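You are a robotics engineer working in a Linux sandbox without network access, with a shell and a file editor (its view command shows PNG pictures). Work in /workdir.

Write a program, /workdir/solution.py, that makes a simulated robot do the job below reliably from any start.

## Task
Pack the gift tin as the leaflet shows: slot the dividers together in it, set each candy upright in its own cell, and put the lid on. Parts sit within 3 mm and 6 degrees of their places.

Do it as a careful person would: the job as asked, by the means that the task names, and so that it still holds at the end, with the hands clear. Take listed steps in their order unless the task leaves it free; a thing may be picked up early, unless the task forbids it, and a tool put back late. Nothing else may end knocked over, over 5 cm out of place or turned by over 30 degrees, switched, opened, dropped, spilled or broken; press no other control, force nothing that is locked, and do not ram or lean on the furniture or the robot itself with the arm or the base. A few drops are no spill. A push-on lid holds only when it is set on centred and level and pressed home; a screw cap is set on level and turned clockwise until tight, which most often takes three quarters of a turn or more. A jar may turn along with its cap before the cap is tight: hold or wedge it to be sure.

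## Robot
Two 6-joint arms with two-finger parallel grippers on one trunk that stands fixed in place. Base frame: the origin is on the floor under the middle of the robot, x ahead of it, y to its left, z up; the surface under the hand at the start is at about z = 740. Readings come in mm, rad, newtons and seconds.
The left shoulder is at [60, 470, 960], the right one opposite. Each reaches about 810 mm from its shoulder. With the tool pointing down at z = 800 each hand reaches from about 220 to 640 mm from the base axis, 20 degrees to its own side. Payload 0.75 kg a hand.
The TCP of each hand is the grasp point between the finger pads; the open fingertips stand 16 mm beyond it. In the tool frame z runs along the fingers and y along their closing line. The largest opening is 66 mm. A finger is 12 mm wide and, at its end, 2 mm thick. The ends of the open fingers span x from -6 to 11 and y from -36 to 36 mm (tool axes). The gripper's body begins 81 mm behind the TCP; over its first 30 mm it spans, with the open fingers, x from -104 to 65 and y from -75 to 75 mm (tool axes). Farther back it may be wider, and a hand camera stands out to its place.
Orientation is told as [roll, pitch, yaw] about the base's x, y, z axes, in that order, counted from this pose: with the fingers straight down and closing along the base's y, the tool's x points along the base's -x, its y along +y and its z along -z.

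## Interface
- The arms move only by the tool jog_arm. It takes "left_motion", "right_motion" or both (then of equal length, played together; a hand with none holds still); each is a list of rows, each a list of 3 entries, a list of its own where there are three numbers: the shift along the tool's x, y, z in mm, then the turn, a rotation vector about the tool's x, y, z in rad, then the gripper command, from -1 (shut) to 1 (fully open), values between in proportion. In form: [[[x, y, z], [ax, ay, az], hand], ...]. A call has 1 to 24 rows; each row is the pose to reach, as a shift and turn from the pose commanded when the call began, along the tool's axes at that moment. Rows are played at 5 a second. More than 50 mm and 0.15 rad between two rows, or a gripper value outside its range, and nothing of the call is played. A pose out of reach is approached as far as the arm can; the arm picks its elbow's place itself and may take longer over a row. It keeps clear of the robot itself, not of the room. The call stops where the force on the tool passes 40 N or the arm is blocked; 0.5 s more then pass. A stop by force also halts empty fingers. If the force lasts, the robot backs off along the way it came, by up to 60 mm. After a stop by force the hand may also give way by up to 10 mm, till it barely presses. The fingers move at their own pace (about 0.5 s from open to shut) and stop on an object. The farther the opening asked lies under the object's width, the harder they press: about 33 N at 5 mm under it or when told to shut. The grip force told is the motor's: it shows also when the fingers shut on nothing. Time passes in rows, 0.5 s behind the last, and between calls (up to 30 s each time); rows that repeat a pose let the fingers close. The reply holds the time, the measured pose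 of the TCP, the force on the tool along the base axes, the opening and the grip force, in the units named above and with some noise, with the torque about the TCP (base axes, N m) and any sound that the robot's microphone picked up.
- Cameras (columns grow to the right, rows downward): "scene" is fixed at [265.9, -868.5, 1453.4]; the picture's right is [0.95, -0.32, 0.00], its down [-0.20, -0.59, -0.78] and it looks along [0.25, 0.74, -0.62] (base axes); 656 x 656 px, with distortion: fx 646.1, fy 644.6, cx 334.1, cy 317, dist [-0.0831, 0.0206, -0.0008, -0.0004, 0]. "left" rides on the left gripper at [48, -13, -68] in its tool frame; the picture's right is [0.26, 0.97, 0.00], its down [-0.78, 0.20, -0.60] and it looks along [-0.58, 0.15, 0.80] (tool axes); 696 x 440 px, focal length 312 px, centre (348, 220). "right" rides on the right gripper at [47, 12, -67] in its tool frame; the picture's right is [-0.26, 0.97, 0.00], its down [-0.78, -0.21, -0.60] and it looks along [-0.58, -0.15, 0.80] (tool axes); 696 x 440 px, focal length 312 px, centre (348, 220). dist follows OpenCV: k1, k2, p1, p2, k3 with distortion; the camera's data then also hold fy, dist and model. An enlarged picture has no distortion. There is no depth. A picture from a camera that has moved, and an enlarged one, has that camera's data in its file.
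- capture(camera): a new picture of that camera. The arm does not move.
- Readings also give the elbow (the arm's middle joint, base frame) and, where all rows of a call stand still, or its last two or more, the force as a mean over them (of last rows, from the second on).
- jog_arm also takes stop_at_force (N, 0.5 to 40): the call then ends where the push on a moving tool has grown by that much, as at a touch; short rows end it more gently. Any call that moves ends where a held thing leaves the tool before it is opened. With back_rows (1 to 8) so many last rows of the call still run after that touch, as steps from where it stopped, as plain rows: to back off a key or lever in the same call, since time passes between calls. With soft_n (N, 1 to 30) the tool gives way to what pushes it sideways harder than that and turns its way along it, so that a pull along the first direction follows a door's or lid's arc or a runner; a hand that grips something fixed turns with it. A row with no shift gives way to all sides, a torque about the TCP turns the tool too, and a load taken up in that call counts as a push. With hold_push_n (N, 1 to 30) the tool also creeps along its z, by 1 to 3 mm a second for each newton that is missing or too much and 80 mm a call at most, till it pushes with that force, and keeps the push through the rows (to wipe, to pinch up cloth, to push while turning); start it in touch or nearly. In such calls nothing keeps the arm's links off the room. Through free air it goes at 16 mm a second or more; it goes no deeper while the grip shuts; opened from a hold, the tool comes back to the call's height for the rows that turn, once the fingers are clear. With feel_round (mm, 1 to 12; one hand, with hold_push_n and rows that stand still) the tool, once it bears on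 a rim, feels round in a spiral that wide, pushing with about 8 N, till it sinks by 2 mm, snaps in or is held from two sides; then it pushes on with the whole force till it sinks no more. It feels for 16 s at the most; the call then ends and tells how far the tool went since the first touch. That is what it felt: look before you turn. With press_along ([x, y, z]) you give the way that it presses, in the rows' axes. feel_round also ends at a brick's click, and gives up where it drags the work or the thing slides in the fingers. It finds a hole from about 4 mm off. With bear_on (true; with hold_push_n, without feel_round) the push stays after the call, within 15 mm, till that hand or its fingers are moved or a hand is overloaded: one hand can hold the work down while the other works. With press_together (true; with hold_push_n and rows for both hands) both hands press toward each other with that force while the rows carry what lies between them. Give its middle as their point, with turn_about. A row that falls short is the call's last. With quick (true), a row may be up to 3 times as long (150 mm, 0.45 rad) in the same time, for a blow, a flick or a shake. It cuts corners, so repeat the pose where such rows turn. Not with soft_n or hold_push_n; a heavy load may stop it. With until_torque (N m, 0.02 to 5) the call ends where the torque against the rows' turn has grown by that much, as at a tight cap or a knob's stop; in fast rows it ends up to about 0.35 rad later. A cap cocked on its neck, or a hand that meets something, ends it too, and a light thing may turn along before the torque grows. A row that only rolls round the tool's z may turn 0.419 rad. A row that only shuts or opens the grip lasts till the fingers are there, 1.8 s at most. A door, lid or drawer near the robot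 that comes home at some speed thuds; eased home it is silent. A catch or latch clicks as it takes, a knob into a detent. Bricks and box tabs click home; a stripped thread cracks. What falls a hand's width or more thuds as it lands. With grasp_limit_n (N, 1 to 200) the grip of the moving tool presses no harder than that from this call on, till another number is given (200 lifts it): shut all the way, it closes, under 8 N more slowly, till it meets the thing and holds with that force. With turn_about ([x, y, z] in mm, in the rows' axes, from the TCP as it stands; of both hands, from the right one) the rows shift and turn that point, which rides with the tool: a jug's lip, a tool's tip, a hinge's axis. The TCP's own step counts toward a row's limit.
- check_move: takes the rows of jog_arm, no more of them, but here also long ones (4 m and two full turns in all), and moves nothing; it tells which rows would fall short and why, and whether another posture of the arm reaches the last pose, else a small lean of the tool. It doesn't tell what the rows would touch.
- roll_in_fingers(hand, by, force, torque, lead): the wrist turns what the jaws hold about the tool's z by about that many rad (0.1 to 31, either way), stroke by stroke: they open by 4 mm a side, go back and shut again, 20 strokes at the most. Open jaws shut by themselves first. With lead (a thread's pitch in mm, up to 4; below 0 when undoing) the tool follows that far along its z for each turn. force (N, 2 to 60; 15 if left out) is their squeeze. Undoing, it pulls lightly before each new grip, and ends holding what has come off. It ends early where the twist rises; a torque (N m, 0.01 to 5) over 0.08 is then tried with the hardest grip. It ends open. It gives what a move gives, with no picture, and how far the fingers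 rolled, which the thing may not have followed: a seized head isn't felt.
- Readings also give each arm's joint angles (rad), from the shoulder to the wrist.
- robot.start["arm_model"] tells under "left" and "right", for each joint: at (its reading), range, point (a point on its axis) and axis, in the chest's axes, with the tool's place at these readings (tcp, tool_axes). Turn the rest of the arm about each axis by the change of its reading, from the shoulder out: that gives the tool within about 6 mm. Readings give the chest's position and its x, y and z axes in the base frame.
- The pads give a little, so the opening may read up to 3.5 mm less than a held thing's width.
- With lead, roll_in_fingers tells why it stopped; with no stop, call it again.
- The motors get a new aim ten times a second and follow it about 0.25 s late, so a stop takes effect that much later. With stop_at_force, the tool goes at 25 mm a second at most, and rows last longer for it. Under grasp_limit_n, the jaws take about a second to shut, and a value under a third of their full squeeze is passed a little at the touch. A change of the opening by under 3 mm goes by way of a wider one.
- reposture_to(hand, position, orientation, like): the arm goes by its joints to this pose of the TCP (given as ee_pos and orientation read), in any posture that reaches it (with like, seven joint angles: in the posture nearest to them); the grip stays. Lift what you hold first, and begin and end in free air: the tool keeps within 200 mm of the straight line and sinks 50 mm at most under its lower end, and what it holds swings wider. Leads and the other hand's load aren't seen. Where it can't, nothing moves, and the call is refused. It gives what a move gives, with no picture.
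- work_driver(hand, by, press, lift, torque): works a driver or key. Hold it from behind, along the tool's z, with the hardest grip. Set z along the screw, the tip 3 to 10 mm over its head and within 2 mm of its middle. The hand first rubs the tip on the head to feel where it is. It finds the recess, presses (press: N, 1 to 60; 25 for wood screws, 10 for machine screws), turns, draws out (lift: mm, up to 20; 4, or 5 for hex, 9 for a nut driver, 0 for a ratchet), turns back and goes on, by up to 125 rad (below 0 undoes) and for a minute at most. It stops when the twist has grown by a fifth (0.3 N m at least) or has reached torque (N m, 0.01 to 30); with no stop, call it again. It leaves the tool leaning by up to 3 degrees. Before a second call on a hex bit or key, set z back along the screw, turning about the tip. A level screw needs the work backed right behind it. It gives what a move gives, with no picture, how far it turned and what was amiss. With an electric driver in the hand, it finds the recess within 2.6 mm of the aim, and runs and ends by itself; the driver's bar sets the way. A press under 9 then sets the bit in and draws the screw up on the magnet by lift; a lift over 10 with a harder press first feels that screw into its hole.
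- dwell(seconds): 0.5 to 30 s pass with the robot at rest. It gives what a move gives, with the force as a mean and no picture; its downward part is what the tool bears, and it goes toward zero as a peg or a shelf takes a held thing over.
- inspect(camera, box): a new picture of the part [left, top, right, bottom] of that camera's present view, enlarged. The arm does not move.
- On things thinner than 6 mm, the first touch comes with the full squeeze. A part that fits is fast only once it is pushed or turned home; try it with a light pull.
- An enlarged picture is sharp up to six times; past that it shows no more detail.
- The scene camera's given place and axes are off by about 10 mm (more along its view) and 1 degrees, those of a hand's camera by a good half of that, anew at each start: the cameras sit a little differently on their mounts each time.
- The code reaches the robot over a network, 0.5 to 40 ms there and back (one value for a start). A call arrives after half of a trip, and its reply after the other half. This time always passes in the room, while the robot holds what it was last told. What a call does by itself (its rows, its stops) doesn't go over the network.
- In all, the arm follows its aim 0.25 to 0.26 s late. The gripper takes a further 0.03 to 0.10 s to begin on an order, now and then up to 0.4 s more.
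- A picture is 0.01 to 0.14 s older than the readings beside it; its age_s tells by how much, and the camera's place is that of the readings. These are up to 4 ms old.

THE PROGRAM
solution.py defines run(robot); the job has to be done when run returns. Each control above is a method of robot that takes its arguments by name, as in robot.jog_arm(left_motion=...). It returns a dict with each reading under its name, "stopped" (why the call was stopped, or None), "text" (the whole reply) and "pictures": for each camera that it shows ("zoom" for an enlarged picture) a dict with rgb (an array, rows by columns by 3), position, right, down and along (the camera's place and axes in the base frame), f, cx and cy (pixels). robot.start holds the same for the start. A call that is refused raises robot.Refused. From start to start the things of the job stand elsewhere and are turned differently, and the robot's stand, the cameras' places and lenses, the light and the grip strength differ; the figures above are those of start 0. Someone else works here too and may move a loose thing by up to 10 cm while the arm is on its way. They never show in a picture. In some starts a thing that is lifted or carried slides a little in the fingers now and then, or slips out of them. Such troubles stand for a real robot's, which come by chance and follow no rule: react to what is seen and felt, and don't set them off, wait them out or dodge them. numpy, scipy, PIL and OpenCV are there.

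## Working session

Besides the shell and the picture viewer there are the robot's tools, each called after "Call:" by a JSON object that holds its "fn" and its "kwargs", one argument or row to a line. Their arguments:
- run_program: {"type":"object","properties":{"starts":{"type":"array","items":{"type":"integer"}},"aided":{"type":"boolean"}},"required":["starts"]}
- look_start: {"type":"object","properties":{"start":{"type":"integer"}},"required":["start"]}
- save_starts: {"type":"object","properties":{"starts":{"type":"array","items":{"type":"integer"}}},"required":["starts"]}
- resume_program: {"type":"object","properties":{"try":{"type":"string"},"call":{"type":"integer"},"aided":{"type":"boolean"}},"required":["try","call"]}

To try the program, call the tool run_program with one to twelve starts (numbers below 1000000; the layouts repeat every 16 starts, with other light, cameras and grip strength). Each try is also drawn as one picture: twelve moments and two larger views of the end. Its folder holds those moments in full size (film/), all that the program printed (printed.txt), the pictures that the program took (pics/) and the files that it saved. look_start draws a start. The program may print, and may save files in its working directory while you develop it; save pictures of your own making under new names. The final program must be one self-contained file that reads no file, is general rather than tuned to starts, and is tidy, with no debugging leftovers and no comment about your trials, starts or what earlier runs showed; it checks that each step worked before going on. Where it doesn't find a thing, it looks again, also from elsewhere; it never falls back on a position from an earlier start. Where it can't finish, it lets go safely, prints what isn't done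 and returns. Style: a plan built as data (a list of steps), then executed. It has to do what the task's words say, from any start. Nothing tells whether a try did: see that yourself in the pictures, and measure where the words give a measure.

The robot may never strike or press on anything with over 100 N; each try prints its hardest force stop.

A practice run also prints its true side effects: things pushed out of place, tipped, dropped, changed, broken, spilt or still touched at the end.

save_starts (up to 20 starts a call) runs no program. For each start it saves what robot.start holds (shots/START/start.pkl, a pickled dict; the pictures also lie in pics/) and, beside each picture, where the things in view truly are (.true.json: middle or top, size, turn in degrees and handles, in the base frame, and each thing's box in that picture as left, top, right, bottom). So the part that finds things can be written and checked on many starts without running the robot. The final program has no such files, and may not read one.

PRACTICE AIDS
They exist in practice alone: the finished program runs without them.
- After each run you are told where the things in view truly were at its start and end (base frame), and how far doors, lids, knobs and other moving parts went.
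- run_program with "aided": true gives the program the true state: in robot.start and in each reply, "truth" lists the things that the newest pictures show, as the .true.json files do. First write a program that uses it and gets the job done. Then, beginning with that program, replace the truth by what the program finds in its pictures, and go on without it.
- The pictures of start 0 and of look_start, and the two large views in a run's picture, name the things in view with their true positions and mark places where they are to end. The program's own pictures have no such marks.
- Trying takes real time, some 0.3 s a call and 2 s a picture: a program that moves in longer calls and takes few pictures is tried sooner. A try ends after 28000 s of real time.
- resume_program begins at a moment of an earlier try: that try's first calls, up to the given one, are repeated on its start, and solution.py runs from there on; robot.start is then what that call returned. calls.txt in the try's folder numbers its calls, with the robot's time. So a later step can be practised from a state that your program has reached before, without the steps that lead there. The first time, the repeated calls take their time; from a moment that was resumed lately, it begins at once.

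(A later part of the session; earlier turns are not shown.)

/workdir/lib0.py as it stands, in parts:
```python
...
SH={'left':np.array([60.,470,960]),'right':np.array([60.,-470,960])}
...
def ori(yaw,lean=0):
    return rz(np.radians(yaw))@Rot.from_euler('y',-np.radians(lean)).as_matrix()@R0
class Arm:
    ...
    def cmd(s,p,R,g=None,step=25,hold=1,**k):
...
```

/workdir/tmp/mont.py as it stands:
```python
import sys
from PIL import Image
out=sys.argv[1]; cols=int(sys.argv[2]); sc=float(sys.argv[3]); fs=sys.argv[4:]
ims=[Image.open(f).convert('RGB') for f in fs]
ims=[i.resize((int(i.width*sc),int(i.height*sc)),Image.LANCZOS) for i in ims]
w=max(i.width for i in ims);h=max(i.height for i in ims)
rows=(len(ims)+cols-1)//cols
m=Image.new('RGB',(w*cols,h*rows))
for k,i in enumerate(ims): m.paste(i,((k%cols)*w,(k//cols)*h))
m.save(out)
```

View /workdir/tmp/a.png

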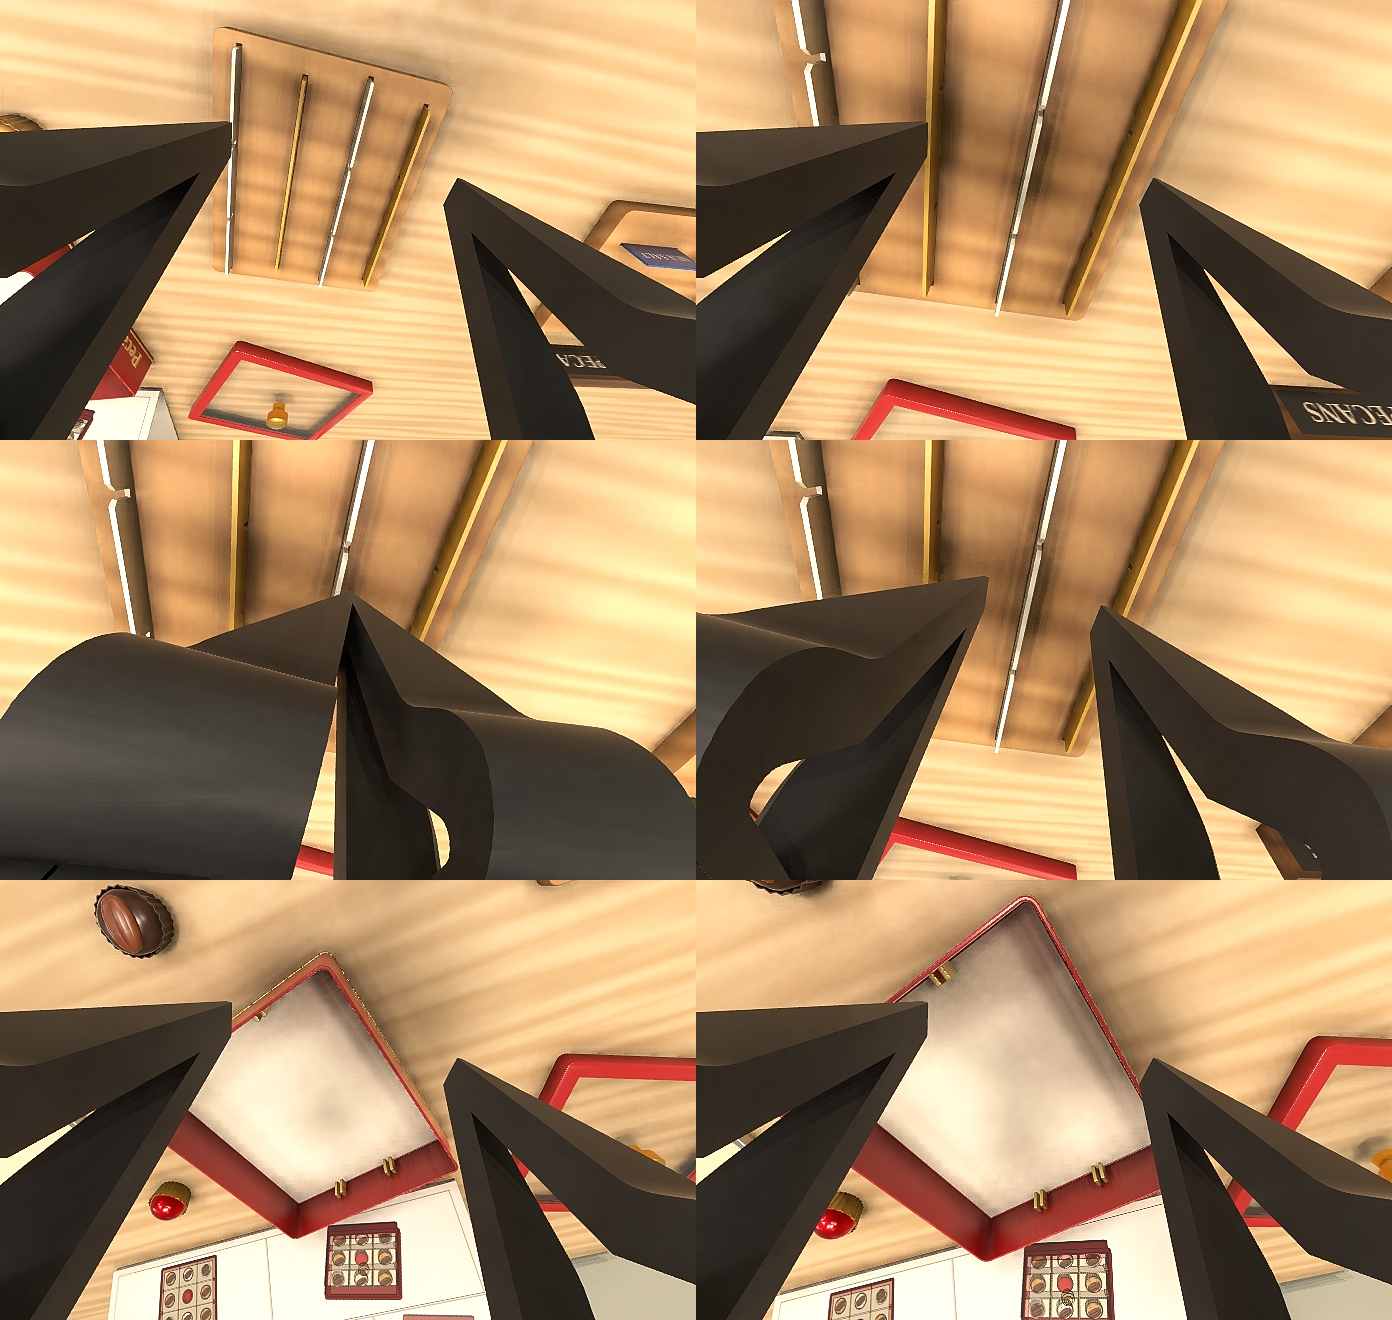

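```bash
cd /workdir; cat >> lib0.py <<'E'
def proj(p,X):
    d=np.array(X,float)-p['position']; z=d@p['along']
    return np.stack([p['cx']+p['f']*(d@p['right'])/z,p['cy']+p['f']*(d@p['down'])/z],-1)
def find(T,n): return [t for t in T if t['name']==n]
E
cat > solution.py <<'E'
exec(open('/workdir/lib0.py').read())
def run(robot):
    L=Arm(robot,'left');Rr=Arm(robot,'right')
    Rr.cmd([300,-300,1000],ori(20))
    def look(A,zs=()):
        r=robot.capture(camera=A.h); p=r['pictures'][A.h]
        for b in zs: robot.inspect(camera=A.h,box=b)
    full=[[230,0,470,152],[230,140,470,292],[230,288,470,440]]
    L.cmd([370,40,900],ori(0));look(L)
    L.cmd([385,15,860],ori(44));look(L,full)
    L.cmd([440,65,830],ori(44));look(L,full)
    L.cmd([440,65,830],ori(10));look(L,full)
    L.cmd([420,90,830],ori(-30));look(L,full)
    L.cmd([420,90,880],ori(-30))
    L.cmd([370,290,850],ori(0));look(L,full)
    L.cmd([400,300,810],ori(-80));look(L,full)
    L.cmd([400,200,810],ori(70));look(L,full)
    L.cmd([560,330,880],ori(0));look(L,full)
    L.cmd([358,99,850],ori(44));look(L)
    L.cmd([358,99,775],ori(44));look(L)
    r=L.cmd([358,99,775],ori(44),g=-1,hold=3);look(L);print(r['text'])
    r=L.cmd([358,99,800],ori(44),hold=3);look(L);print(r['text'])
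    robot.capture(camera='scene')
    r=L.cmd([450,115,800],ori(4),hold=3,step=10);look(L);print(r['text'])
    r=L.cmd([450,115,770],ori(4),hold=3,step=5);look(L);print(r['text'])
    r=L.cmd([450,115,770],ori(4),g=0,hold=3)
    r=L.cmd([450,115,870],ori(4),g=0,hold=3);look(L)
E
```

```text
(no output)
```

Call:
{"fn": "run_program", "kwargs": {
  "starts": [13],
  "aided": true
}}

```text
start 13: the program ran to its end; ended at 43 s after 60 calls; force stops 0; side effects: none; picture: runs/005_start13/film.png
truly, at the start (base frame, mm): gift tin middle [415.0, 40.0, 761.0], turned -136.0 degrees; short divider middle [390.0, 330.0, 756.0], turned -2.0 degrees; long divider middle [389.0, 290.0, 756.0], turned -2.0 degrees; short divider middle [387.0, 250.0, 756.0], turned -2.0 degrees; long divider middle [386.0, 210.0, 756.0], turned -2.0 degrees; pecan praline middle [292.0, -255.0, 755.0], turned -29.0 degrees; divinity candy middle [657.0, -193.0, 755.0], turned 66.0 degrees; pecan chocolate middle [621.0, -78.0, 755.0], turned 102.0 degrees; pecan praline middle [479.0, -422.0, 755.0], turned 32.0 degrees; foil truffle middle [655.0, -295.0, 755.0], turned 57.0 degrees; pecan praline middle [296.0, -123.0, 755.0], turned -41.0 degrees; pecan chocolate middle [541.0, -197.0, 759.0], turned 71.0 degrees; divinity candy middle [386.0, -428.0, 755.0], turned 48.0 degrees; pecan praline middle [660.0, -359.0, 755.0], turned -72.0 degrees; window lid middle [655.0, 314.0, 759.0], turned 60.0 degrees; candy tray middle [477.0, -260.0, 744.0], turned -91.0 degrees
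truly, at the end (base frame, mm): gift tin middle [465.0, 25.0, 761.0], turned -174.0 degrees; short divider middle [390.0, 330.0, 756.0], turned -2.0 degrees; long divider middle [389.0, 290.0, 756.0], turned -2.0 degrees; short divider middle [387.0, 250.0, 756.0], turned -2.0 degrees; long divider middle [386.0, 210.0, 756.0], turned -2.0 degrees; pecan praline middle [292.0, -255.0, 755.0], turned -29.0 degrees; divinity candy middle [657.0, -193.0, 755.0], turned 66.0 degrees; pecan chocolate middle [621.0, -78.0, 755.0], turned 102.0 degrees; pecan praline middle [479.0, -422.0, 755.0], turned 32.0 degrees; foil truffle middle [655.0, -295.0, 755.0], turned 57.0 degrees; pecan praline middle [296.0, -123.0, 755.0], turned -41.0 degrees; pecan chocolate middle [541.0, -197.0, 759.0], turned 71.0 degrees; divinity candy middle [386.0, -428.0, 755.0], turned 48.0 degrees; pecan praline middle [660.0, -359.0, 755.0], turned -72.0 degrees; window lid middle [655.0, 314.0, 759.0], turned 60.0 degrees; divider block middle [388.0, 270.0, 747.0], turned -92.0 degrees
[0.031, -0.004, 0.769]
left_wrist_force: [2.8, -1.9, -5.6]
left_mean force: [1.77, -3.01, -4.67]
left_wrist_torque: [0.05, 0.07, -0.04]
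left_gripper_width: 2.7
left_grasp_force: 33.4
left_joint angles: [0.894, 0.668, 0.0, 1.531, 0.0, 0.976, 1.662]
left_elbow: [206.2, 289.3, 1159.7]
right_ee_pos: [301.8, -300.2, 997.2]
right_orientation: [0.0, 0.002, 0.345]
right_wrist_force: [0.9, 0.8, -0.3]
right_mean force: [1.05, 0.78, -0.51]
right_wrist_torque: [0.0, -0.01, 0.0]
right_gripper_width: 65.9
right_grasp_force: 0.1
right_joint angles: [0.613, -0.183, 0.0, 1.984, 0.0, 1.342, 0.265]
right_elbow: [62.1, -466.5, 1266.0]
left joints allow a turn about the tool's z of: [4.712, -1.396]
chest position: [0.0, -0.1, 959.9]
chest axes: [[1.0, 0.0, 0.0], [0.0, 1.0, 0.0], [0.0, 0.0, 1.0]]
clock: 37.4
left_ee_pos: [448.4, 115.0, 800.4]
left_orientation: [-0.005, 0.002, 0.068]
left_wrist_force: [-3.9, 4.2, -1.1]
left_mean force: [-4.49, 4.31, -1.43]
left_wrist_torque: [0.13, -0.01, 0.04]
left_gripper_width: 2.7
left_grasp_force: 32.8
left_joint angles: [0.738, 0.789, 0.0, 1.225, 0.005, 1.126, 0.805]
left_elbow: [248.6, 298.1, 1128.5]
right_ee_pos: [301.8, -300.2, 997.4]
right_orientation: [0.0, 0.002, 0.345]
right_wrist_force: [1.4, 0.3, -0.3]
right_mean force: [1.31, 0.88, -0.19]
right_wrist_torque: [-0.04, 0.01, 0.01]
right_gripper_width: 65.9
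right_grasp_force: 0.0
right_joint angles: [0.613, -0.183, 0.0, 1.984, 0.0, 1.342, 0.265]
right_elbow: [62.1, -466.5, 1266.0]
left joints allow a turn about the tool's z of: [3.84, -2.269]
chest position: [0.0, -0.1, 959.9]
chest axes: [[1.0, 0.0, 0.0], [0.0, 1.0, 0.0], [0.0, 0.0, 1.0]]
clock: 39.8
left_ee_pos: [451.2, 113.2, 781.0]
left_orientation: [-0.012, -0.005, 0.066]
left_wrist_force: [-3.8, 5.0, 8.9]
left_mean force: [-4.01, 4.04, 7.63]
left_wrist_torque: [0.35, 0.29, -0.09]
left_gripper_width: 2.6
left_grasp_force: 32.7
left_joint angles: [0.738, 0.827, 0.0, 1.225, 0.005, 1.079, 0.801]
left_elbow: [255.1, 294.1, 1119.3]
right_ee_pos: [301.8, -300.2, 997.5]
right_orientation: [0.0, 0.0, 0.345]
right_wrist_force: [0.8, 0.7, -0.2]
right_mean force: [0.48, 0.75, -0.11]
right_wrist_torque: [-0.01, 0.03, -0.01]
right_gripper_width: 65.9
right_grasp_force: 0.0
right_joint angles: [0.613, -0.183, 0.0, 1.984, 0.0, 1.342, 0.265]
right_elbow: [62.1, -466.5, 1266.0]
left joints allow a turn about the tool's z of: [3.84, -2.269]
chest position: [-0.1, -0.1, 959.9]
chest axes: [[1.0, 0.0, 0.0002], [0.0, 1.0, 0.0], [-0.0002, 0.0, 1.0]]
```

```bash
cd /workdir/runs/005_start13/pics; ls *.png | tr '\n' ' '; python3 /workdir/tmp/mont.py /workdir/tmp/a.png 3 0.7 $(ls *_left.png | sed -n 2,16p)
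```

```text
000_left.png 000_right.png 000_scene.png 003_left.png 006_left.png 007_zoom.png 008_zoom.png 009_zoom.png 011_left.png 012_zoom.png 013_zoom.png 014_zoom.png 016_left.png 017_zoom.png 018_zoom.png 019_zoom.png 022_left.png 023_zoom.png 024_zoom.png 025_zoom.png 028_left.png 029_zoom.png 030_zoom.png 031_zoom.png 034_left.png 035_zoom.png 036_zoom.png 037_zoom.png 040_left.png 041_zoom.png 042_zoom.png 043_zoom.png 045_left.png 046_zoom.png 047_zoom.png 048_zoom.png 051_left.png 053_left.png 055_left.png 057_left.png 058_scene.png 060_left.png 063_left.png 066_left.png 
```

View /workdir/tmp/a.png

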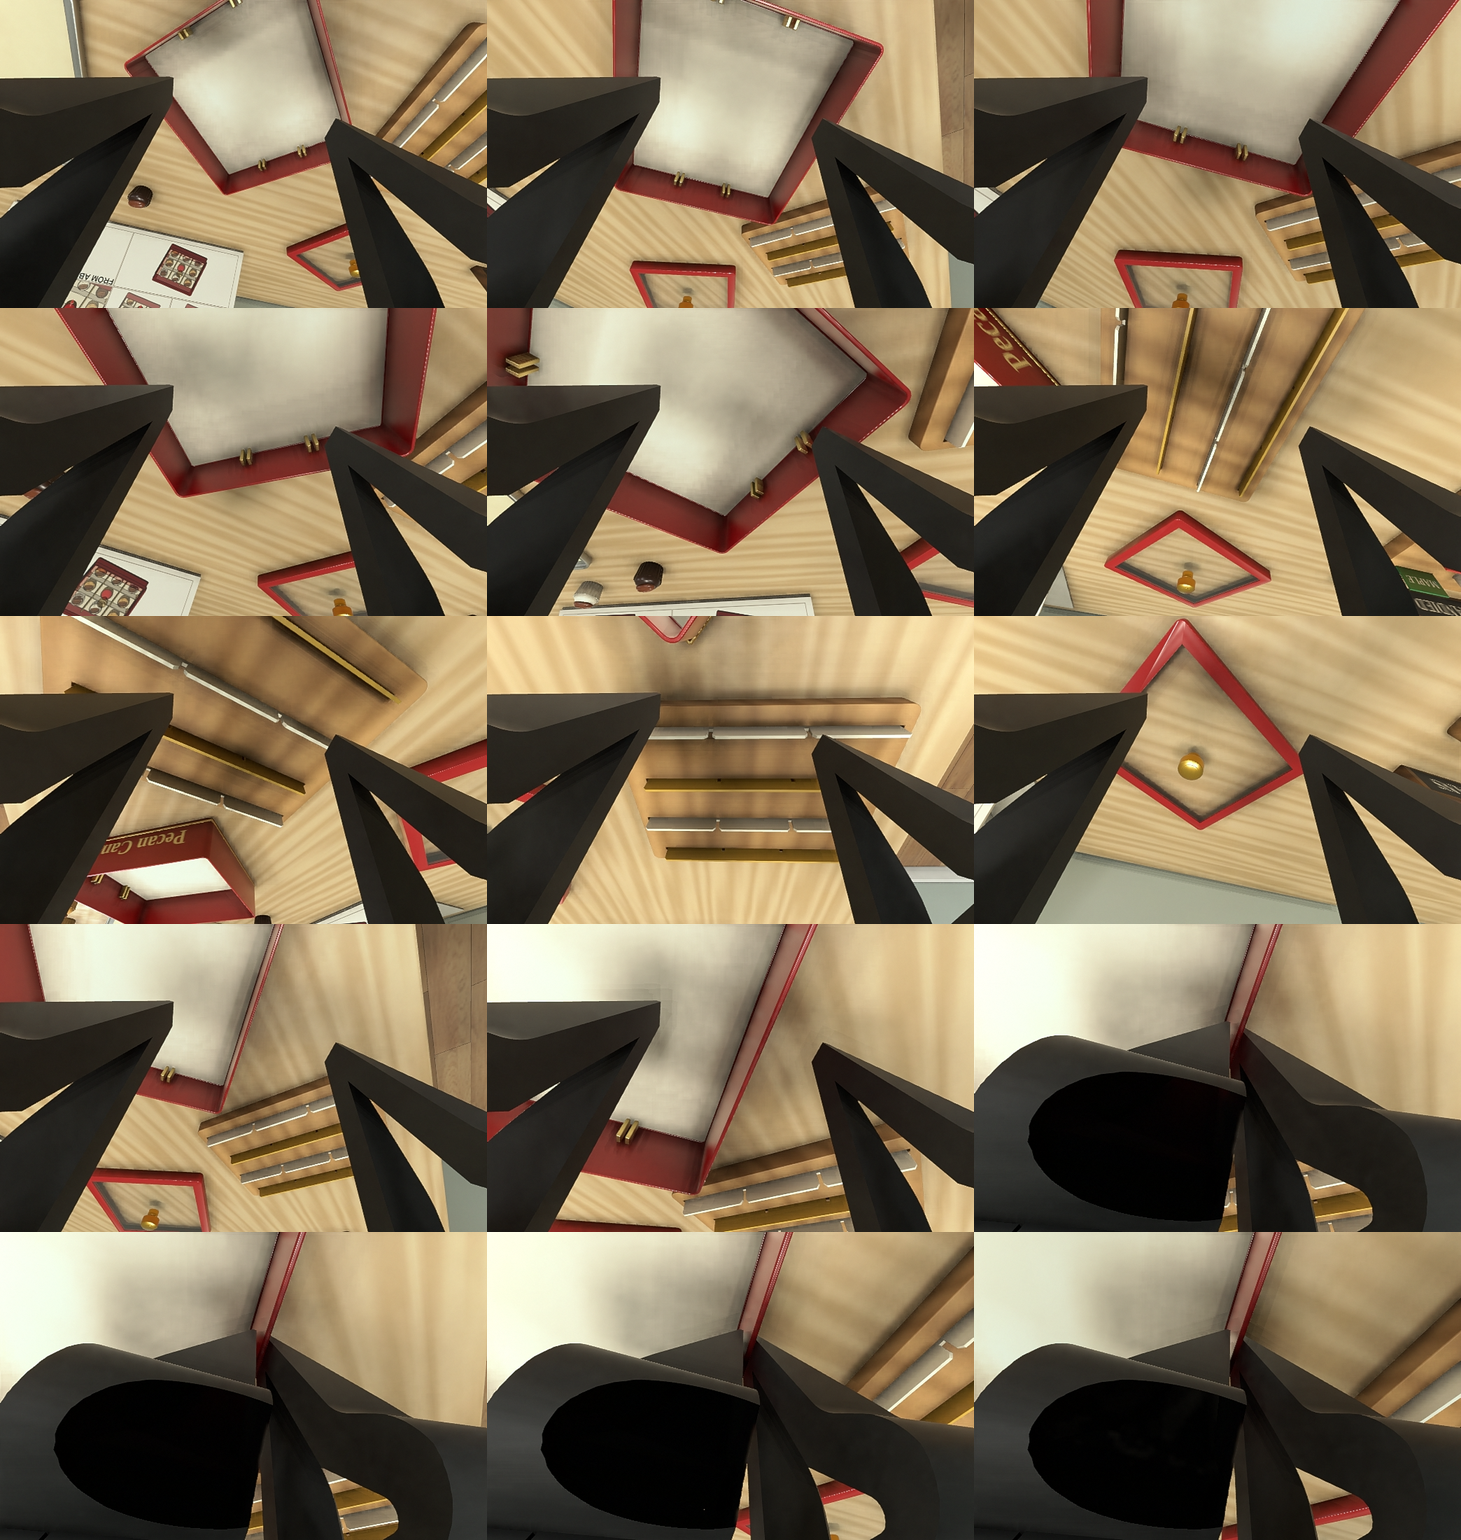

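```bash
cd /workdir/runs/005_start13/pics; python3 /workdir/tmp/mont.py /workdir/tmp/a.png 2 1 007_zoom.png 013_zoom.png 018_zoom.png 042_zoom.png 035_zoom.png 047_zoom.png; cat 007_zoom.json
```

```text
{"position": [359.4, -27.4, 932.6], "right": [-0.8537, 0.5207, -0.0047], "down": [0.4161, 0.6875, 0.5952], "along": [0.3131, 0.5062, -0.8036], "f": 902.6, "cx": 342.2, "cy": 636.8, "age_s": 0.103}
```

View /workdir/tmp/a.png

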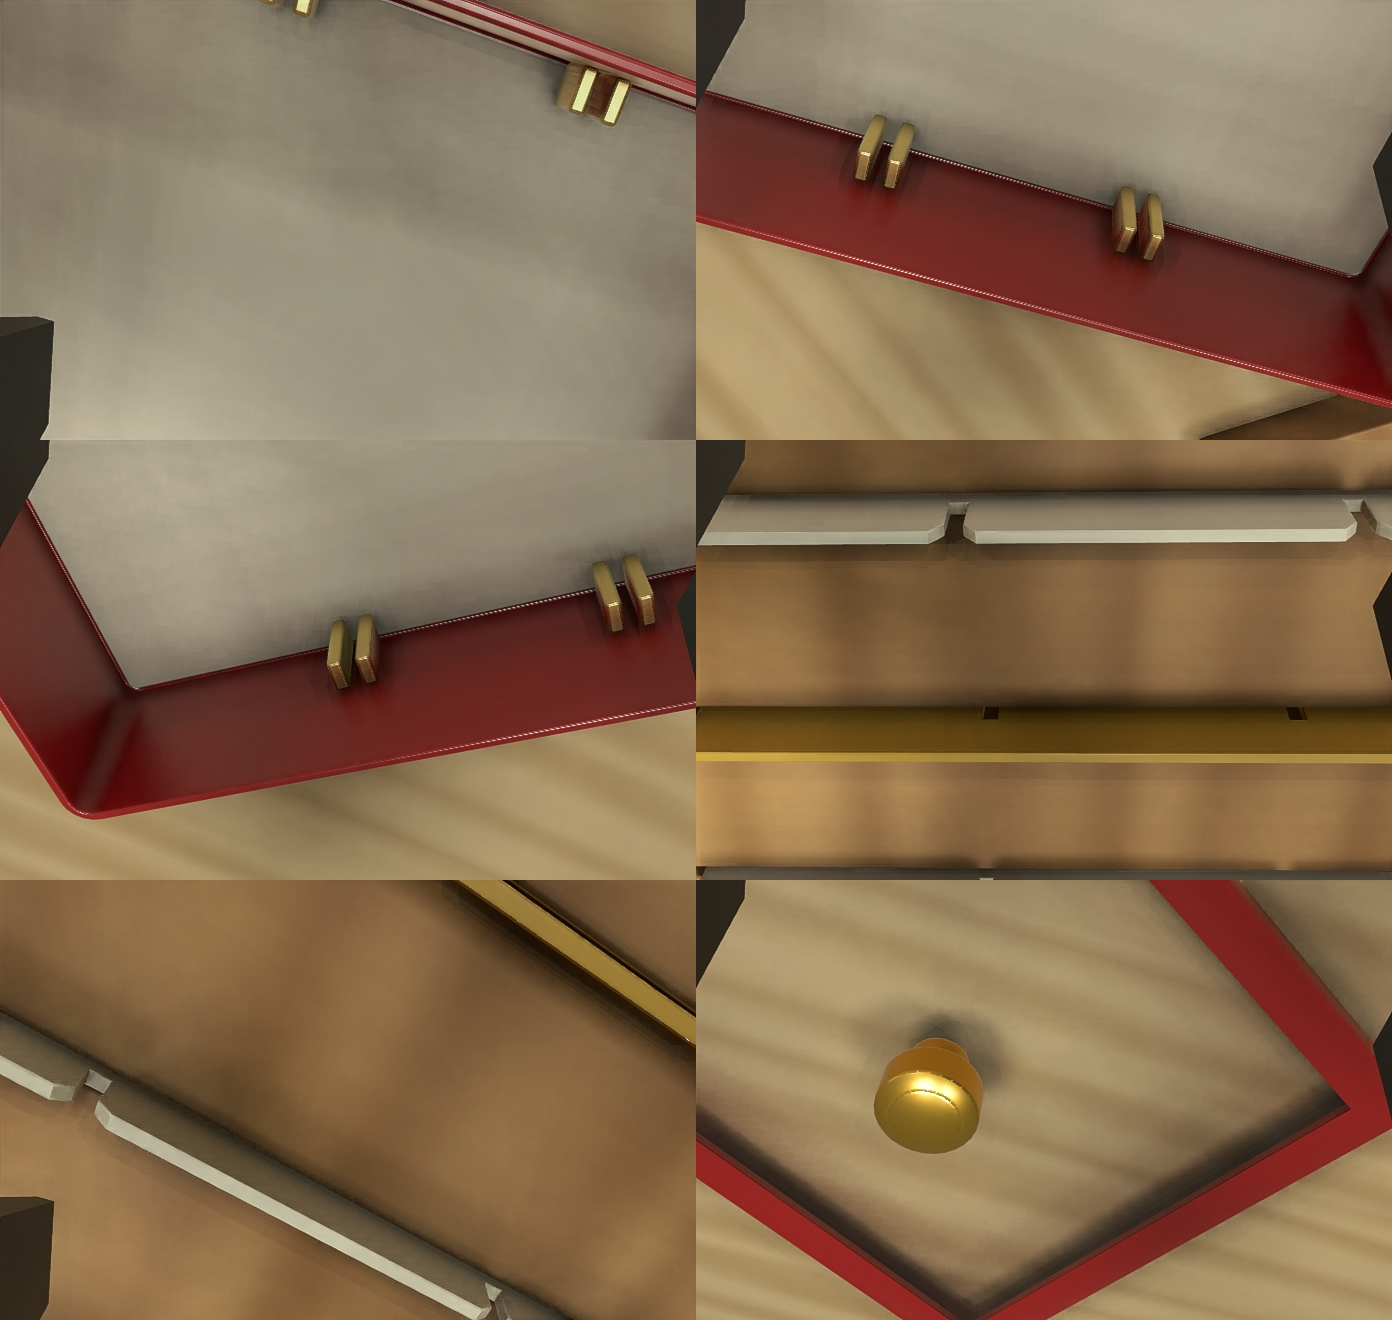

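```bash
cd /workdir; cat > dev.py <<'E'
import numpy as np, json, cv2, glob, os, pickle
from PIL import Image
from scipy.spatial.transform import Rotation as Rot
def load(f):
    p=json.load(open(f[:-4]+'.json'))
    for k in ('position','right','down','along'): p[k]=np.array(p[k],float)
    p['rgb']=np.array(Image.open(f).convert('RGB'))
    return p
def mont(ims,cols,out='/workdir/tmp/a.png',sc=1.0):
    ims=[cv2.resize(np.ascontiguousarray(i),None,fx=sc,fy=sc,interpolation=cv2.INTER_AREA if sc<1 else cv2.INTER_CUBIC) if sc!=1 else i for i in ims]
    w=max(i.shape[1] for i in ims);h=max(i.shape[0] for i in ims)
    rows=(len(ims)+cols-1)//cols
    m=np.zeros((h*rows,w*cols,3),np.uint8)
    for k,i in enumerate(ims):
        if i.ndim==2: i=np.dstack([i]*3)
        m[(k//cols)*h:(k//cols)*h+i.shape[0],(k%cols)*w:(k%cols)*w+i.shape[1]]=i
    Image.fromarray(m).save(out)
E
cat > tmp/t1.py <<'E'
import sys; sys.path.insert(0,'/workdir')
from dev import *
ims=[]
for f in ['runs/005_start13/pics/006_left.png','runs/005_start13/pics/034_left.png','runs/004_start10/pics/013_left.png','shots/0/pics/000_left.png']:
    a=load(f)['rgb'].astype(np.float32)
    s=a.sum(2)+30
    red=(a[...,0]-2*a[...,1]+a[...,2])/s
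    yel=(a[...,1]-a[...,2])/s
    ims+=[np.clip(128+red*400,0,255).astype(np.uint8),np.clip(60+yel*700,0,255).astype(np.uint8)]
mont(ims,4,sc=0.55)
E
python3 tmp/t1.py
```

```text
(no output)
```

View /workdir/tmp/a.png

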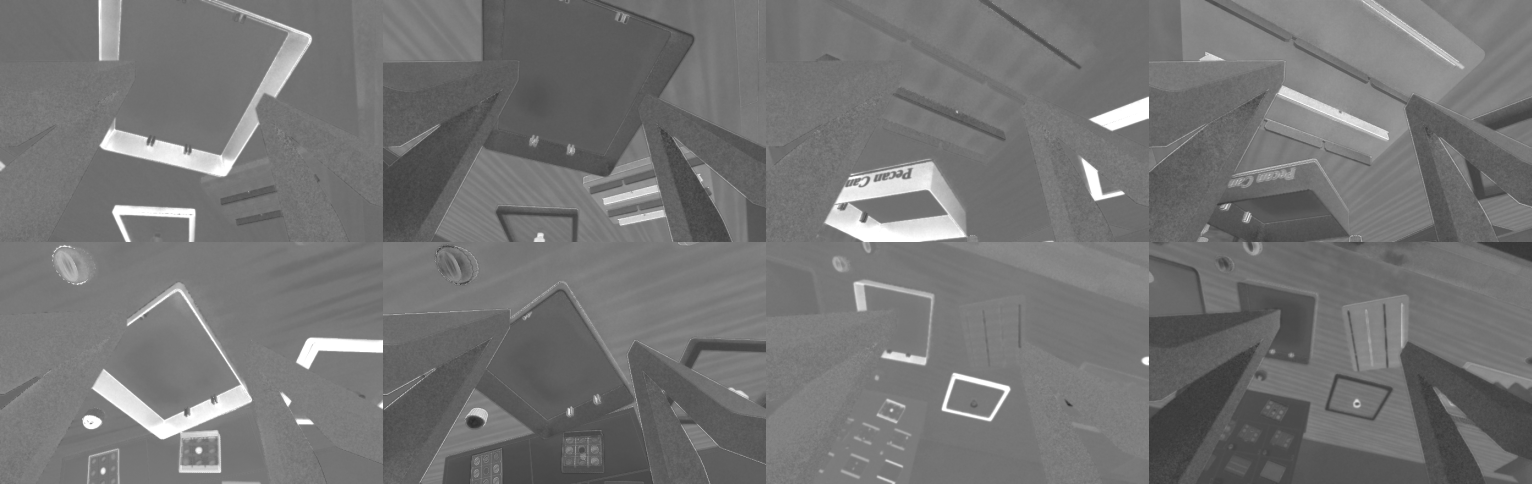

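```bash
cd /workdir; cat > vis0.py <<'E'
import numpy as np, cv2
from scipy.spatial.transform import Rotation as Rot
def rotv(v): return cv2.Rodrigues(np.asarray(v,float))[0]
def frame(p=(0,0,0),R=None):
    T=np.eye(4);T[:3,3]=p
    if R is not None:T[:3,:3]=R
    return T
def flat(x,y,z,yaw): return frame((x,y,z),rotv((0,0,yaw)))
def nudge(x): return frame(x[:3],rotv(x[3:6]))
def apply(T,P): return np.asarray(P,float)@T[:3,:3].T+T[:3,3]
inv=np.linalg.inv
class View:
    def __init__(s,pic):
        rgb=pic['rgb']; s.f,s.c=float(pic['f']),np.array([pic['cx'],pic['cy']],float)-0.5
        if pic.get('dist') is not None:
            K=np.array([[s.f,0,s.c[0]],[0,pic.get('fy',s.f),s.c[1]],[0,0,1]]);K2=K.copy();K2[1,1]=s.f
            rgb=cv2.undistort(rgb,K,np.array(pic['dist'],float),None,K2)
        s.rgb=rgb.astype(np.float32); s.h,s.w=rgb.shape[:2]
        u,_,vt=np.linalg.svd(np.column_stack([pic['right'],pic['down'],pic['along']]))
        s.T=frame(pic['position'],u@vt)
    def px(s,P): return s.c+s.f*P[...,:2]/np.maximum(P[...,2:],1e-3)
    def sample(s,uv):
        return cv2.remap(s.rgb,uv[...,0].astype(np.float32),uv[...,1].astype(np.float32),cv2.INTER_LINEAR,borderMode=cv2.BORDER_REPLICATE)
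def redness(a): return (a[...,0]-2*a[...,1]+a[...,2])/(a.sum(-1)+30)
def seek(v,uv,n,reach,feat,minstep):
    t=np.arange(-reach-3,reach+3.01,0.5)
    prof=v.sample(uv[:,None]+t[None,:,None]*n[:,None])
    prof=(prof+v.sample(uv[:,None]+t[None,:,None]*n[:,None]+n[:,None,::-1]*[1,-1])+v.sample(uv[:,None]+t[None,:,None]*n[:,None]-n[:,None,::-1]*[1,-1]))/3
    F=feat(prof)
    g=F[:,12:]*0; g=(F[:,3:-9]-F[:,9:-3]); tt=t[6:-6]
    dark=np.minimum(prof.max(-1)[:,12:],prof.max(-1)[:,:-12])
    sc=np.minimum(g,3*minstep)*(1-0.5*(tt/reach)**2)+0.05*g
    k=sc.argmax(1); i=np.arange(len(k))
    ok=g[i,k]>minstep
    K=k[:,None]+6+np.arange(-5,6); loc=prof[i[:,None],K]
    d=loc[:,2]-loc[:,8]; y=np.einsum('nkc,nc->nk',loc,d); gy=y[:,:-2]-y[:,2:]
    j=gy[:,1:-1].argmax(1)+1
    a,b,c=gy[i,j-1],gy[i,j],gy[i,j+1]
    off=tt[k]+0.5*(j-4+np.clip(0.5*(a-c)/np.minimum(a-2*b+c,-1e-6),-1,1))
    return off,ok
def tin_edges(cam,D):
    A,B,H,W,Z=D
    P=[];O=[];L=[]
    for ax,sg in ((0,1),(0,-1),(1,1),(1,-1)):
        h,l=(A,B) if ax==0 else (B,A)
        u=np.linspace(-l+10,l-10,40)
        def line(d,z):
            q=np.zeros((len(u),3));q[:,ax]=sg*d;q[:,1-ax]=u;q[:,2]=z;return q
        out=np.zeros(3);out[ax]=sg
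        c=cam[ax]*sg
        if c<h-W-3:
            P+=[line(h,H),line(h-W,Z)];O+=[line(h+1,H),line(h-W-1,Z)];L+=[0,1]
        elif c>h+3:
            P+=[line(h-W,H)];O+=[line(h-W-1,H)];L+=[2]
    return np.vstack(P),np.vstack(O),np.repeat(L,40)
def normals(v,T,P,O,tang):
    uv=v.px(apply(T,P)); t=v.px(apply(T,P+tang))-uv; t/=np.linalg.norm(t,axis=1,keepdims=True)+1e-9
    n=t[:,::-1]*[1,-1]; n*=np.sign(((v.px(apply(T,O))-uv)*n).sum(1))[:,None]
    return uv,n
D0=np.array([90.,82,42,2,3])
def fit_tin(v,T,D=D0,reaches=(45,30,20,12,8,5,3,3)):
    T0=T.copy()
    for reach in reaches:
        cam=inv(T)[:3,3]
        P,O,L=tin_edges(cam,D); tang=np.cross(O-P,[0,0,1])
        uv,n=normals(v,T,P,O,tang)
        off,ok=seek(v,uv,n,reach,redness,0.05)
        e=uv+off[:,None]*n
        ok&=(uv>3).all(1)&(uv<[v.w-4,v.h-4]).all(1)&(v.sample((e+4*n)[None])[0].max(-1)>75)
        for it in range(4):
            res=lambda x:((v.px(apply(T@nudge(x),P))-e)*n).sum(1)
            r=res(np.zeros(6)); J=np.column_stack([(res(d)-r)/d.sum() for d in np.diag([.01]*3+[1e-4]*3)])
            w=ok/(1+(r/max(reach/6,0.4))**2)**2
            Hs=J.T@(J*w[:,None])+np.diag([.01]*3+[300]*3)*reach
            T=T@nudge(-np.linalg.solve(Hs,J.T@(w*r)))
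    return T,dict(P=P,e=e,n=n,ok=ok&(abs(r)<2),L=L,r=r,cam=cam,uv=uv)
E
cat > tmp/t2.py <<'E'
import sys; sys.path.insert(0,'/workdir')
from dev import *; from vis0 import *
from scipy.optimize import least_squares
np.set_printoptions(precision=2,suppress=True,linewidth=150)
S=[('runs/005_start13/pics/%03d_left.png'%k,flat(415,40,740,np.radians(-136))) for k in (3,6,11,16,22,51)]+[('runs/004_start10/pics/%03d_left.png'%k,flat(594,73,740,np.radians(-168))) for k in (13,15)]
ims=[];fits=[]
for f,W in S:
    v=View(load(f)); T,I=fit_tin(v,inv(v.T)@W)
    C=W@inv(T); fits.append((v,T,I))
    print(f[-12:],I['ok'].sum(),np.sqrt(np.mean(I['r'][I['ok']]**2)).round(2),C[:3,3]-v.T[:3,3],np.degrees(Rot.from_matrix(C[:3,:3]@v.T[:3,:3].T).as_rotvec()))
    im=v.rgb.astype(np.uint8).copy()
    for q,o in zip(I['uv'],I['ok']): cv2.circle(im,(int(q[0]*16),int(q[1]*16)),20,(0,255,0) if o else (0,0,255),-1,cv2.LINE_AA,4)
    ims.append(im)
mont(ims[:6],3,sc=0.7)
def res(x):
    D=np.r_[90.,x[:4]];o=[]
    for k,(v,T,I) in enumerate(fits):
        P,_,_=tin_edges(I['cam'],D)
        if len(P)!=len(I['e']): P=I['P']
        o.append((((v.px(apply(T@nudge(x[4+6*k:10+6*k]),P))-I['e'])*I['n']).sum(1))[I['ok']])
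    return np.r_[np.concatenate(o),(x[1]-42)*10]
s=least_squares(res,np.r_[D0[1:],np.zeros(6*len(fits))],loss='soft_l1',f_scale=0.3,x_scale='jac');print(s.x[:4],np.sqrt(np.mean(s.fun**2)))
E
python3 tmp/t2.py
```

```text
003_left.png 212 0.53 [ 2.01 -2.6  -0.97] [-3.93 -0.49  1.63]
006_left.png 195 0.56 [3.02 2.07 0.16] [-3.19 -0.34  1.9 ]
011_left.png 133 0.61 [-0.84  1.37 -0.32] [-2.84 -1.82  1.58]
016_left.png 131 0.52 [ 3.18 -4.19 -1.44] [-2.9  -0.96  1.98]
022_left.png 139 0.61 [  0.19 -12.66  -1.76] [-2.35 -0.76  2.73]
051_left.png 97 0.85 [ 3.14  5.33 -1.58] [-3.95 -0.81  1.55]
013_left.png 196 0.29 [11.97  4.39 -1.57] [ 2.76  2.24 -0.97]
015_left.png 55 0.33 [17.45 -0.63 -2.82] [ 5.89  5.97 -0.3 ]
[82.08 42.    2.78  4.01] 0.45233204713228126
```

View /workdir/tmp/a.png

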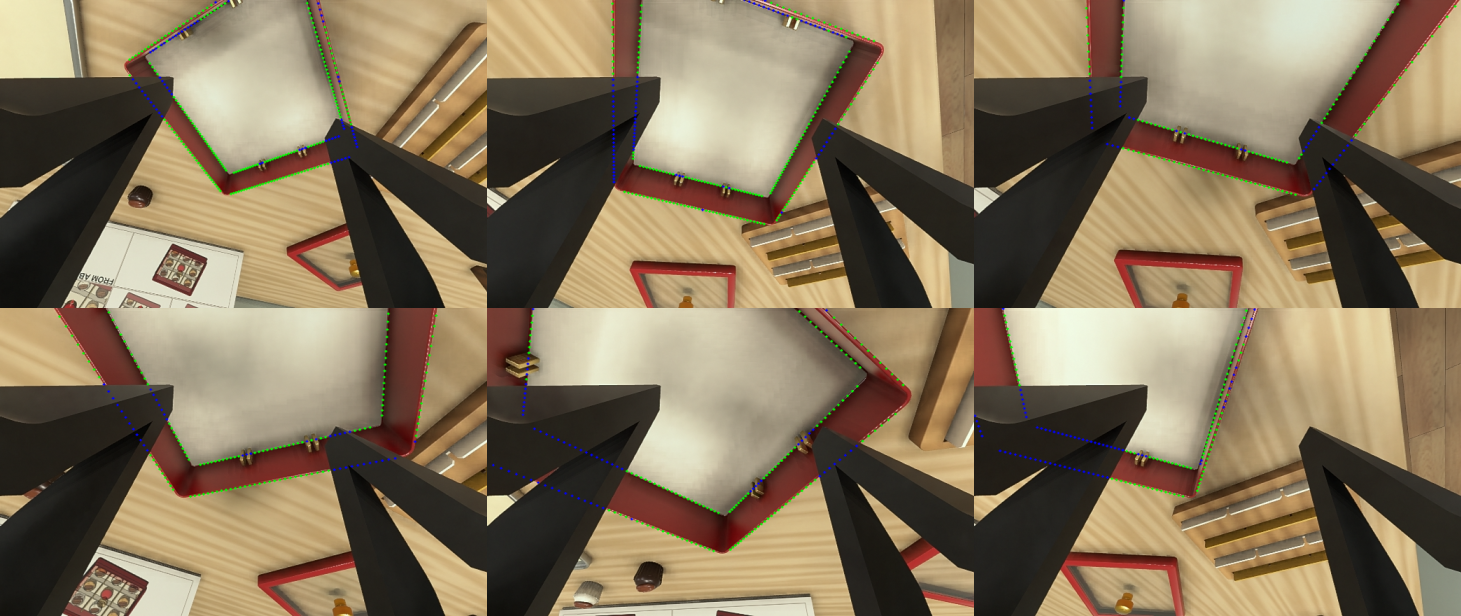

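```bash
cd /workdir; cat > solution.py <<'E'
exec(open('/workdir/lib0.py').read())
def run(robot):
    A={h:Arm(robot,h) for h in SH}
    tin=find(robot.start['truth'],'gift tin')[0]; c=np.array(tin['centre'][:2]+[750.])
    rng=np.random.default_rng(1); log=[]
    def look(a,tag=''):
        r=robot.capture(camera=a.h)
        log.append(dict(h=a.h,pic=r['pictures'][a.h],r={k:v for k,v in a.r.items() if k not in('pictures','truth')},cp=a.cp.copy(),cR=a.cR.copy(),tag=tag))
    A['right'].cmd([300,-400,1000],ori(0));A['left'].cmd([300,400,1000],ori(0))
    for h,a in A.items():
        n=0
        while n<24:
            v=c-SH[h]; az=np.degrees(np.arctan2(v[1],v[0]))
            yaw=az+rng.uniform(-100,100); lean=rng.uniform(-15,25)
            R=ori(yaw,lean); d=rng.uniform(170,300)
            s=1 if h=='right' else -1
            cam=np.array([47.5,13*s,-68]); al=np.array([-0.5,-0.13*s,0.85])
            p=c-R@(cam+d*al)
            w=p-200*R[:,2]-SH[h]
            if p[2]<830 or np.linalg.norm(w)>585 or p[0]>560 or p[0]<200 or np.linalg.norm(w[:2])<250: continue
            a.cmd(p,R,step=45,hold=1); look(a); n+=1
        p=np.array([c[0]-70,c[1]+(70 if h=='left' else -70),860]); R=ori(az)
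        a.cmd(p,R,step=45)
        for dp in [(15,0,0),(0,0,0),(-15,0,0),(0,0,0),(0,15,0),(0,0,0),(0,-15,0),(0,0,0),(0,0,20),(0,0,0),(0,0,-20),(0,0,0)]:
            a.cmd(p+dp,R); look(a,'b')
        for dy in [8,0,-8,0]:
            a.cmd(p,ori(az+dy)); look(a,'b')
        for g in [0.5,0,-0.5,-0.8,-1]:
            a.cmd(p,R,g=g,hold=3); look(a,'g')
        a.cmd([300,400 if h=='left' else -400,1000],ori(0),g=1,step=45)
    pickle.dump((tin,log),open('log.pkl','wb'))
E
```

```text
(no output)
```

Call:
{"fn": "run_program", "kwargs": {
  "starts": [13,2,16],
  "aided": true
}}

```text
start 13: the program ran to its end; ended at 196 s after 187 calls; force stops 0; side effects: none; picture: runs/006_start13/film.png
truly, at the start (base frame, mm): gift tin middle [415.0, 40.0, 761.0], turned -136.0 degrees; short divider middle [390.0, 330.0, 756.0], turned -2.0 degrees; long divider middle [389.0, 290.0, 756.0], turned -2.0 degrees; short divider middle [387.0, 250.0, 756.0], turned -2.0 degrees; long divider middle [386.0, 210.0, 756.0], turned -2.0 degrees; pecan praline middle [292.0, -255.0, 755.0], turned -29.0 degrees; divinity candy middle [657.0, -193.0, 755.0], turned 66.0 degrees; pecan chocolate middle [621.0, -78.0, 755.0], turned 102.0 degrees; pecan praline middle [479.0, -422.0, 755.0], turned 32.0 degrees; foil truffle middle [655.0, -295.0, 755.0], turned 57.0 degrees; pecan praline middle [296.0, -123.0, 755.0], turned -41.0 degrees; pecan chocolate middle [541.0, -197.0, 759.0], turned 71.0 degrees; divinity candy middle [386.0, -428.0, 755.0], turned 48.0 degrees; pecan praline middle [660.0, -359.0, 755.0], turned -72.0 degrees; window lid middle [655.0, 314.0, 759.0], turned 60.0 degrees; candy tray middle [477.0, -260.0, 744.0], turned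 -91.0 degrees
truly, at the end (base frame, mm): gift tin middle [415.0, 40.0, 761.0], turned -136.0 degrees; long divider middle [386.0, 210.0, 756.0], turned -2.0 degrees; pecan praline middle [292.0, -255.0, 755.0], turned -29.0 degrees; divinity candy middle [657.0, -193.0, 755.0], turned 66.0 degrees; pecan chocolate middle [621.0, -78.0, 755.0], turned 102.0 degrees; pecan praline middle [479.0, -422.0, 755.0], turned 32.0 degrees; foil truffle middle [655.0, -295.0, 755.0], turned 57.0 degrees; pecan praline middle [296.0, -123.0, 755.0], turned -41.0 degrees; pecan chocolate middle [541.0, -197.0, 759.0], turned 71.0 degrees; divinity candy middle [386.0, -428.0, 755.0], turned 48.0 degrees; pecan praline middle [660.0, -359.0, 755.0], turned -72.0 degrees; window lid middle [655.0, 314.0, 759.0], turned 60.0 degrees; divider block middle [388.0, 270.0, 747.0], turned -92.0 degrees; blue flavor card middle [431.0, 588.0, 766.0], turned -90.0 degrees; candy tray middle [477.0, -260.0, 744.0], turned -91.0 degrees; red flavor card middle [479.0, 588.0, 766.0], turned -90.0 degrees

start 2: the program ran to its end; ended at 186 s after 188 calls; force stops 0; side effects: none; picture: runs/006_start2/film.png
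truly, at the start (base frame, mm): gift tin middle [392.0, -86.0, 761.0], turned 18.0 degrees; short divider middle [373.0, 211.0, 756.0], turned 5.0 degrees; long divider middle [377.0, 171.0, 756.0], turned 5.0 degrees; short divider middle [381.0, 131.0, 756.0], turned 5.0 degrees; long divider middle [384.0, 91.0, 756.0], turned 5.0 degrees; pecan praline middle [454.0, -222.0, 755.0], turned 0.0 degrees; divinity candy middle [615.0, -273.0, 755.0], turned -50.0 degrees; pecan chocolate middle [608.0, -72.0, 755.0], turned 155.0 degrees; pecan praline middle [395.0, -377.0, 759.0], turned 92.0 degrees; foil truffle middle [681.0, -291.0, 755.0], turned 152.0 degrees; pecan praline middle [596.0, -434.0, 755.0], turned -165.0 degrees; pecan chocolate middle [602.0, -185.0, 755.0], turned 75.0 degrees; divinity candy middle [666.0, -153.0, 755.0], turned -120.0 degrees; pecan praline middle [420.0, -458.0, 759.0], turned 146.0 degrees; window lid middle [610.0, 182.0, 759.0], turned -89.0 degrees; candy tray middle [385.0, -367.0, 744.0], turned -85.0 degrees
truly, at the end (base frame, mm): gift tin middle [392.0, -86.0, 761.0], turned 18.0 degrees; short divider middle [373.0, 211.0, 756.0], turned 5.0 degrees; long divider middle [377.0, 171.0, 756.0], turned 5.0 degrees; short divider middle [381.0, 131.0, 756.0], turned 5.0 degrees; long divider middle [384.0, 91.0, 756.0], turned 5.0 degrees; pecan praline middle [454.0, -222.0, 755.0], turned 0.0 degrees; divinity candy middle [615.0, -273.0, 755.0], turned -50.0 degrees; pecan chocolate middle [608.0, -72.0, 755.0], turned 155.0 degrees; pecan praline middle [395.0, -377.0, 759.0], turned 92.0 degrees; foil truffle middle [681.0, -291.0, 755.0], turned 152.0 degrees; pecan praline middle [596.0, -434.0,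 755.0], turned -165.0 degrees; pecan chocolate middle [602.0, -185.0, 755.0], turned 75.0 degrees; divinity candy middle [666.0, -153.0, 755.0], turned -120.0 degrees; pecan praline middle [420.0, -458.0, 759.0], turned 146.0 degrees; window lid middle [610.0, 182.0, 759.0], turned -89.0 degrees; blue flavor card middle [431.0, 488.0, 766.0], turned -90.0 degrees

start 16: the program ran to its end; ended at 190 s after 187 calls; force stops 0; side effects: none; picture: runs/006_start16/film.png
truly, at the start (base frame, mm): gift tin middle [433.0, -62.0, 761.0], turned -175.0 degrees; short divider middle [373.0, 235.0, 756.0], turned 26.0 degrees; long divider middle [391.0, 199.0, 756.0], turned 26.0 degrees; short divider middle [409.0, 163.0, 756.0], turned 26.0 degrees; long divider middle [427.0, 127.0, 756.0], turned 26.0 degrees; pecan praline middle [280.0, -129.0, 755.0], turned 19.0 degrees; divinity candy middle [620.0, -111.0, 755.0], turned 171.0 degrees; pecan chocolate middle [330.0, -190.0, 755.0], turned 9.0 degrees; pecan praline middle [623.0, -277.0, 755.0], turned 93.0 degrees; foil truffle middle [613.0, -176.0, 755.0], turned 64.0 degrees; pecan praline middle [405.0, -375.0, 759.0], turned -55.0 degrees; pecan chocolate middle [668.0, -411.0, 755.0], turned 76.0 degrees; divinity candy middle [313.0, -318.0, 755.0], turned -92.0 degrees; pecan praline middle [696.0, -480.0, 755.0], turned 6.0 degrees; window lid middle [630.0, 202.0, 759.0], turned -90.0 degrees; candy tray middle [475.0, -370.0, 744.0], turned -90.0 degrees
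truly, at the end (base frame, mm): gift tin middle [433.0, -62.0, 761.0], turned -175.0 degrees; short divider middle [373.0, 235.0, 756.0], turned 26.0 degrees; long divider middle [391.0, 199.0, 756.0], turned 26.0 degrees; long divider middle [427.0, 127.0, 756.0], turned 26.0 degrees; pecan praline middle [280.0, -129.0, 755.0], turned 19.0 degrees; divinity candy middle [620.0, -111.0, 755.0], turned 171.0 degrees; pecan chocolate middle [330.0, -190.0, 755.0], turned 9.0 degrees; pecan praline middle [623.0, -277.0, 755.0], turned 93.0 degrees; foil truffle middle [613.0, -176.0, 755.0], turned 64.0 degrees; pecan praline middle [405.0, -375.0, 759.0], turned -55.0 degrees; pecan chocolate middle [668.0, -411.0, 755.0], turned 76.0 degrees; divinity candy middle [313.0, -318.0, 755.0], turned -92.0 degrees; pecan praline middle [696.0, -480.0, 755.0], turned 6.0 degrees; window lid middle [630.0, 202.0, 759.0], turned -90.0 degrees; blue flavor card middle [431.0, 488.0, 766.0], turned -90.0 degrees; sign post middle [433.0, 552.0, 788.0], turned -90.0 degrees
```

```bash
ls /workdir/runs
```

```text
002_start1
003_start10
004_start10
005_start13
006_start13
006_start16
006_start2
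```

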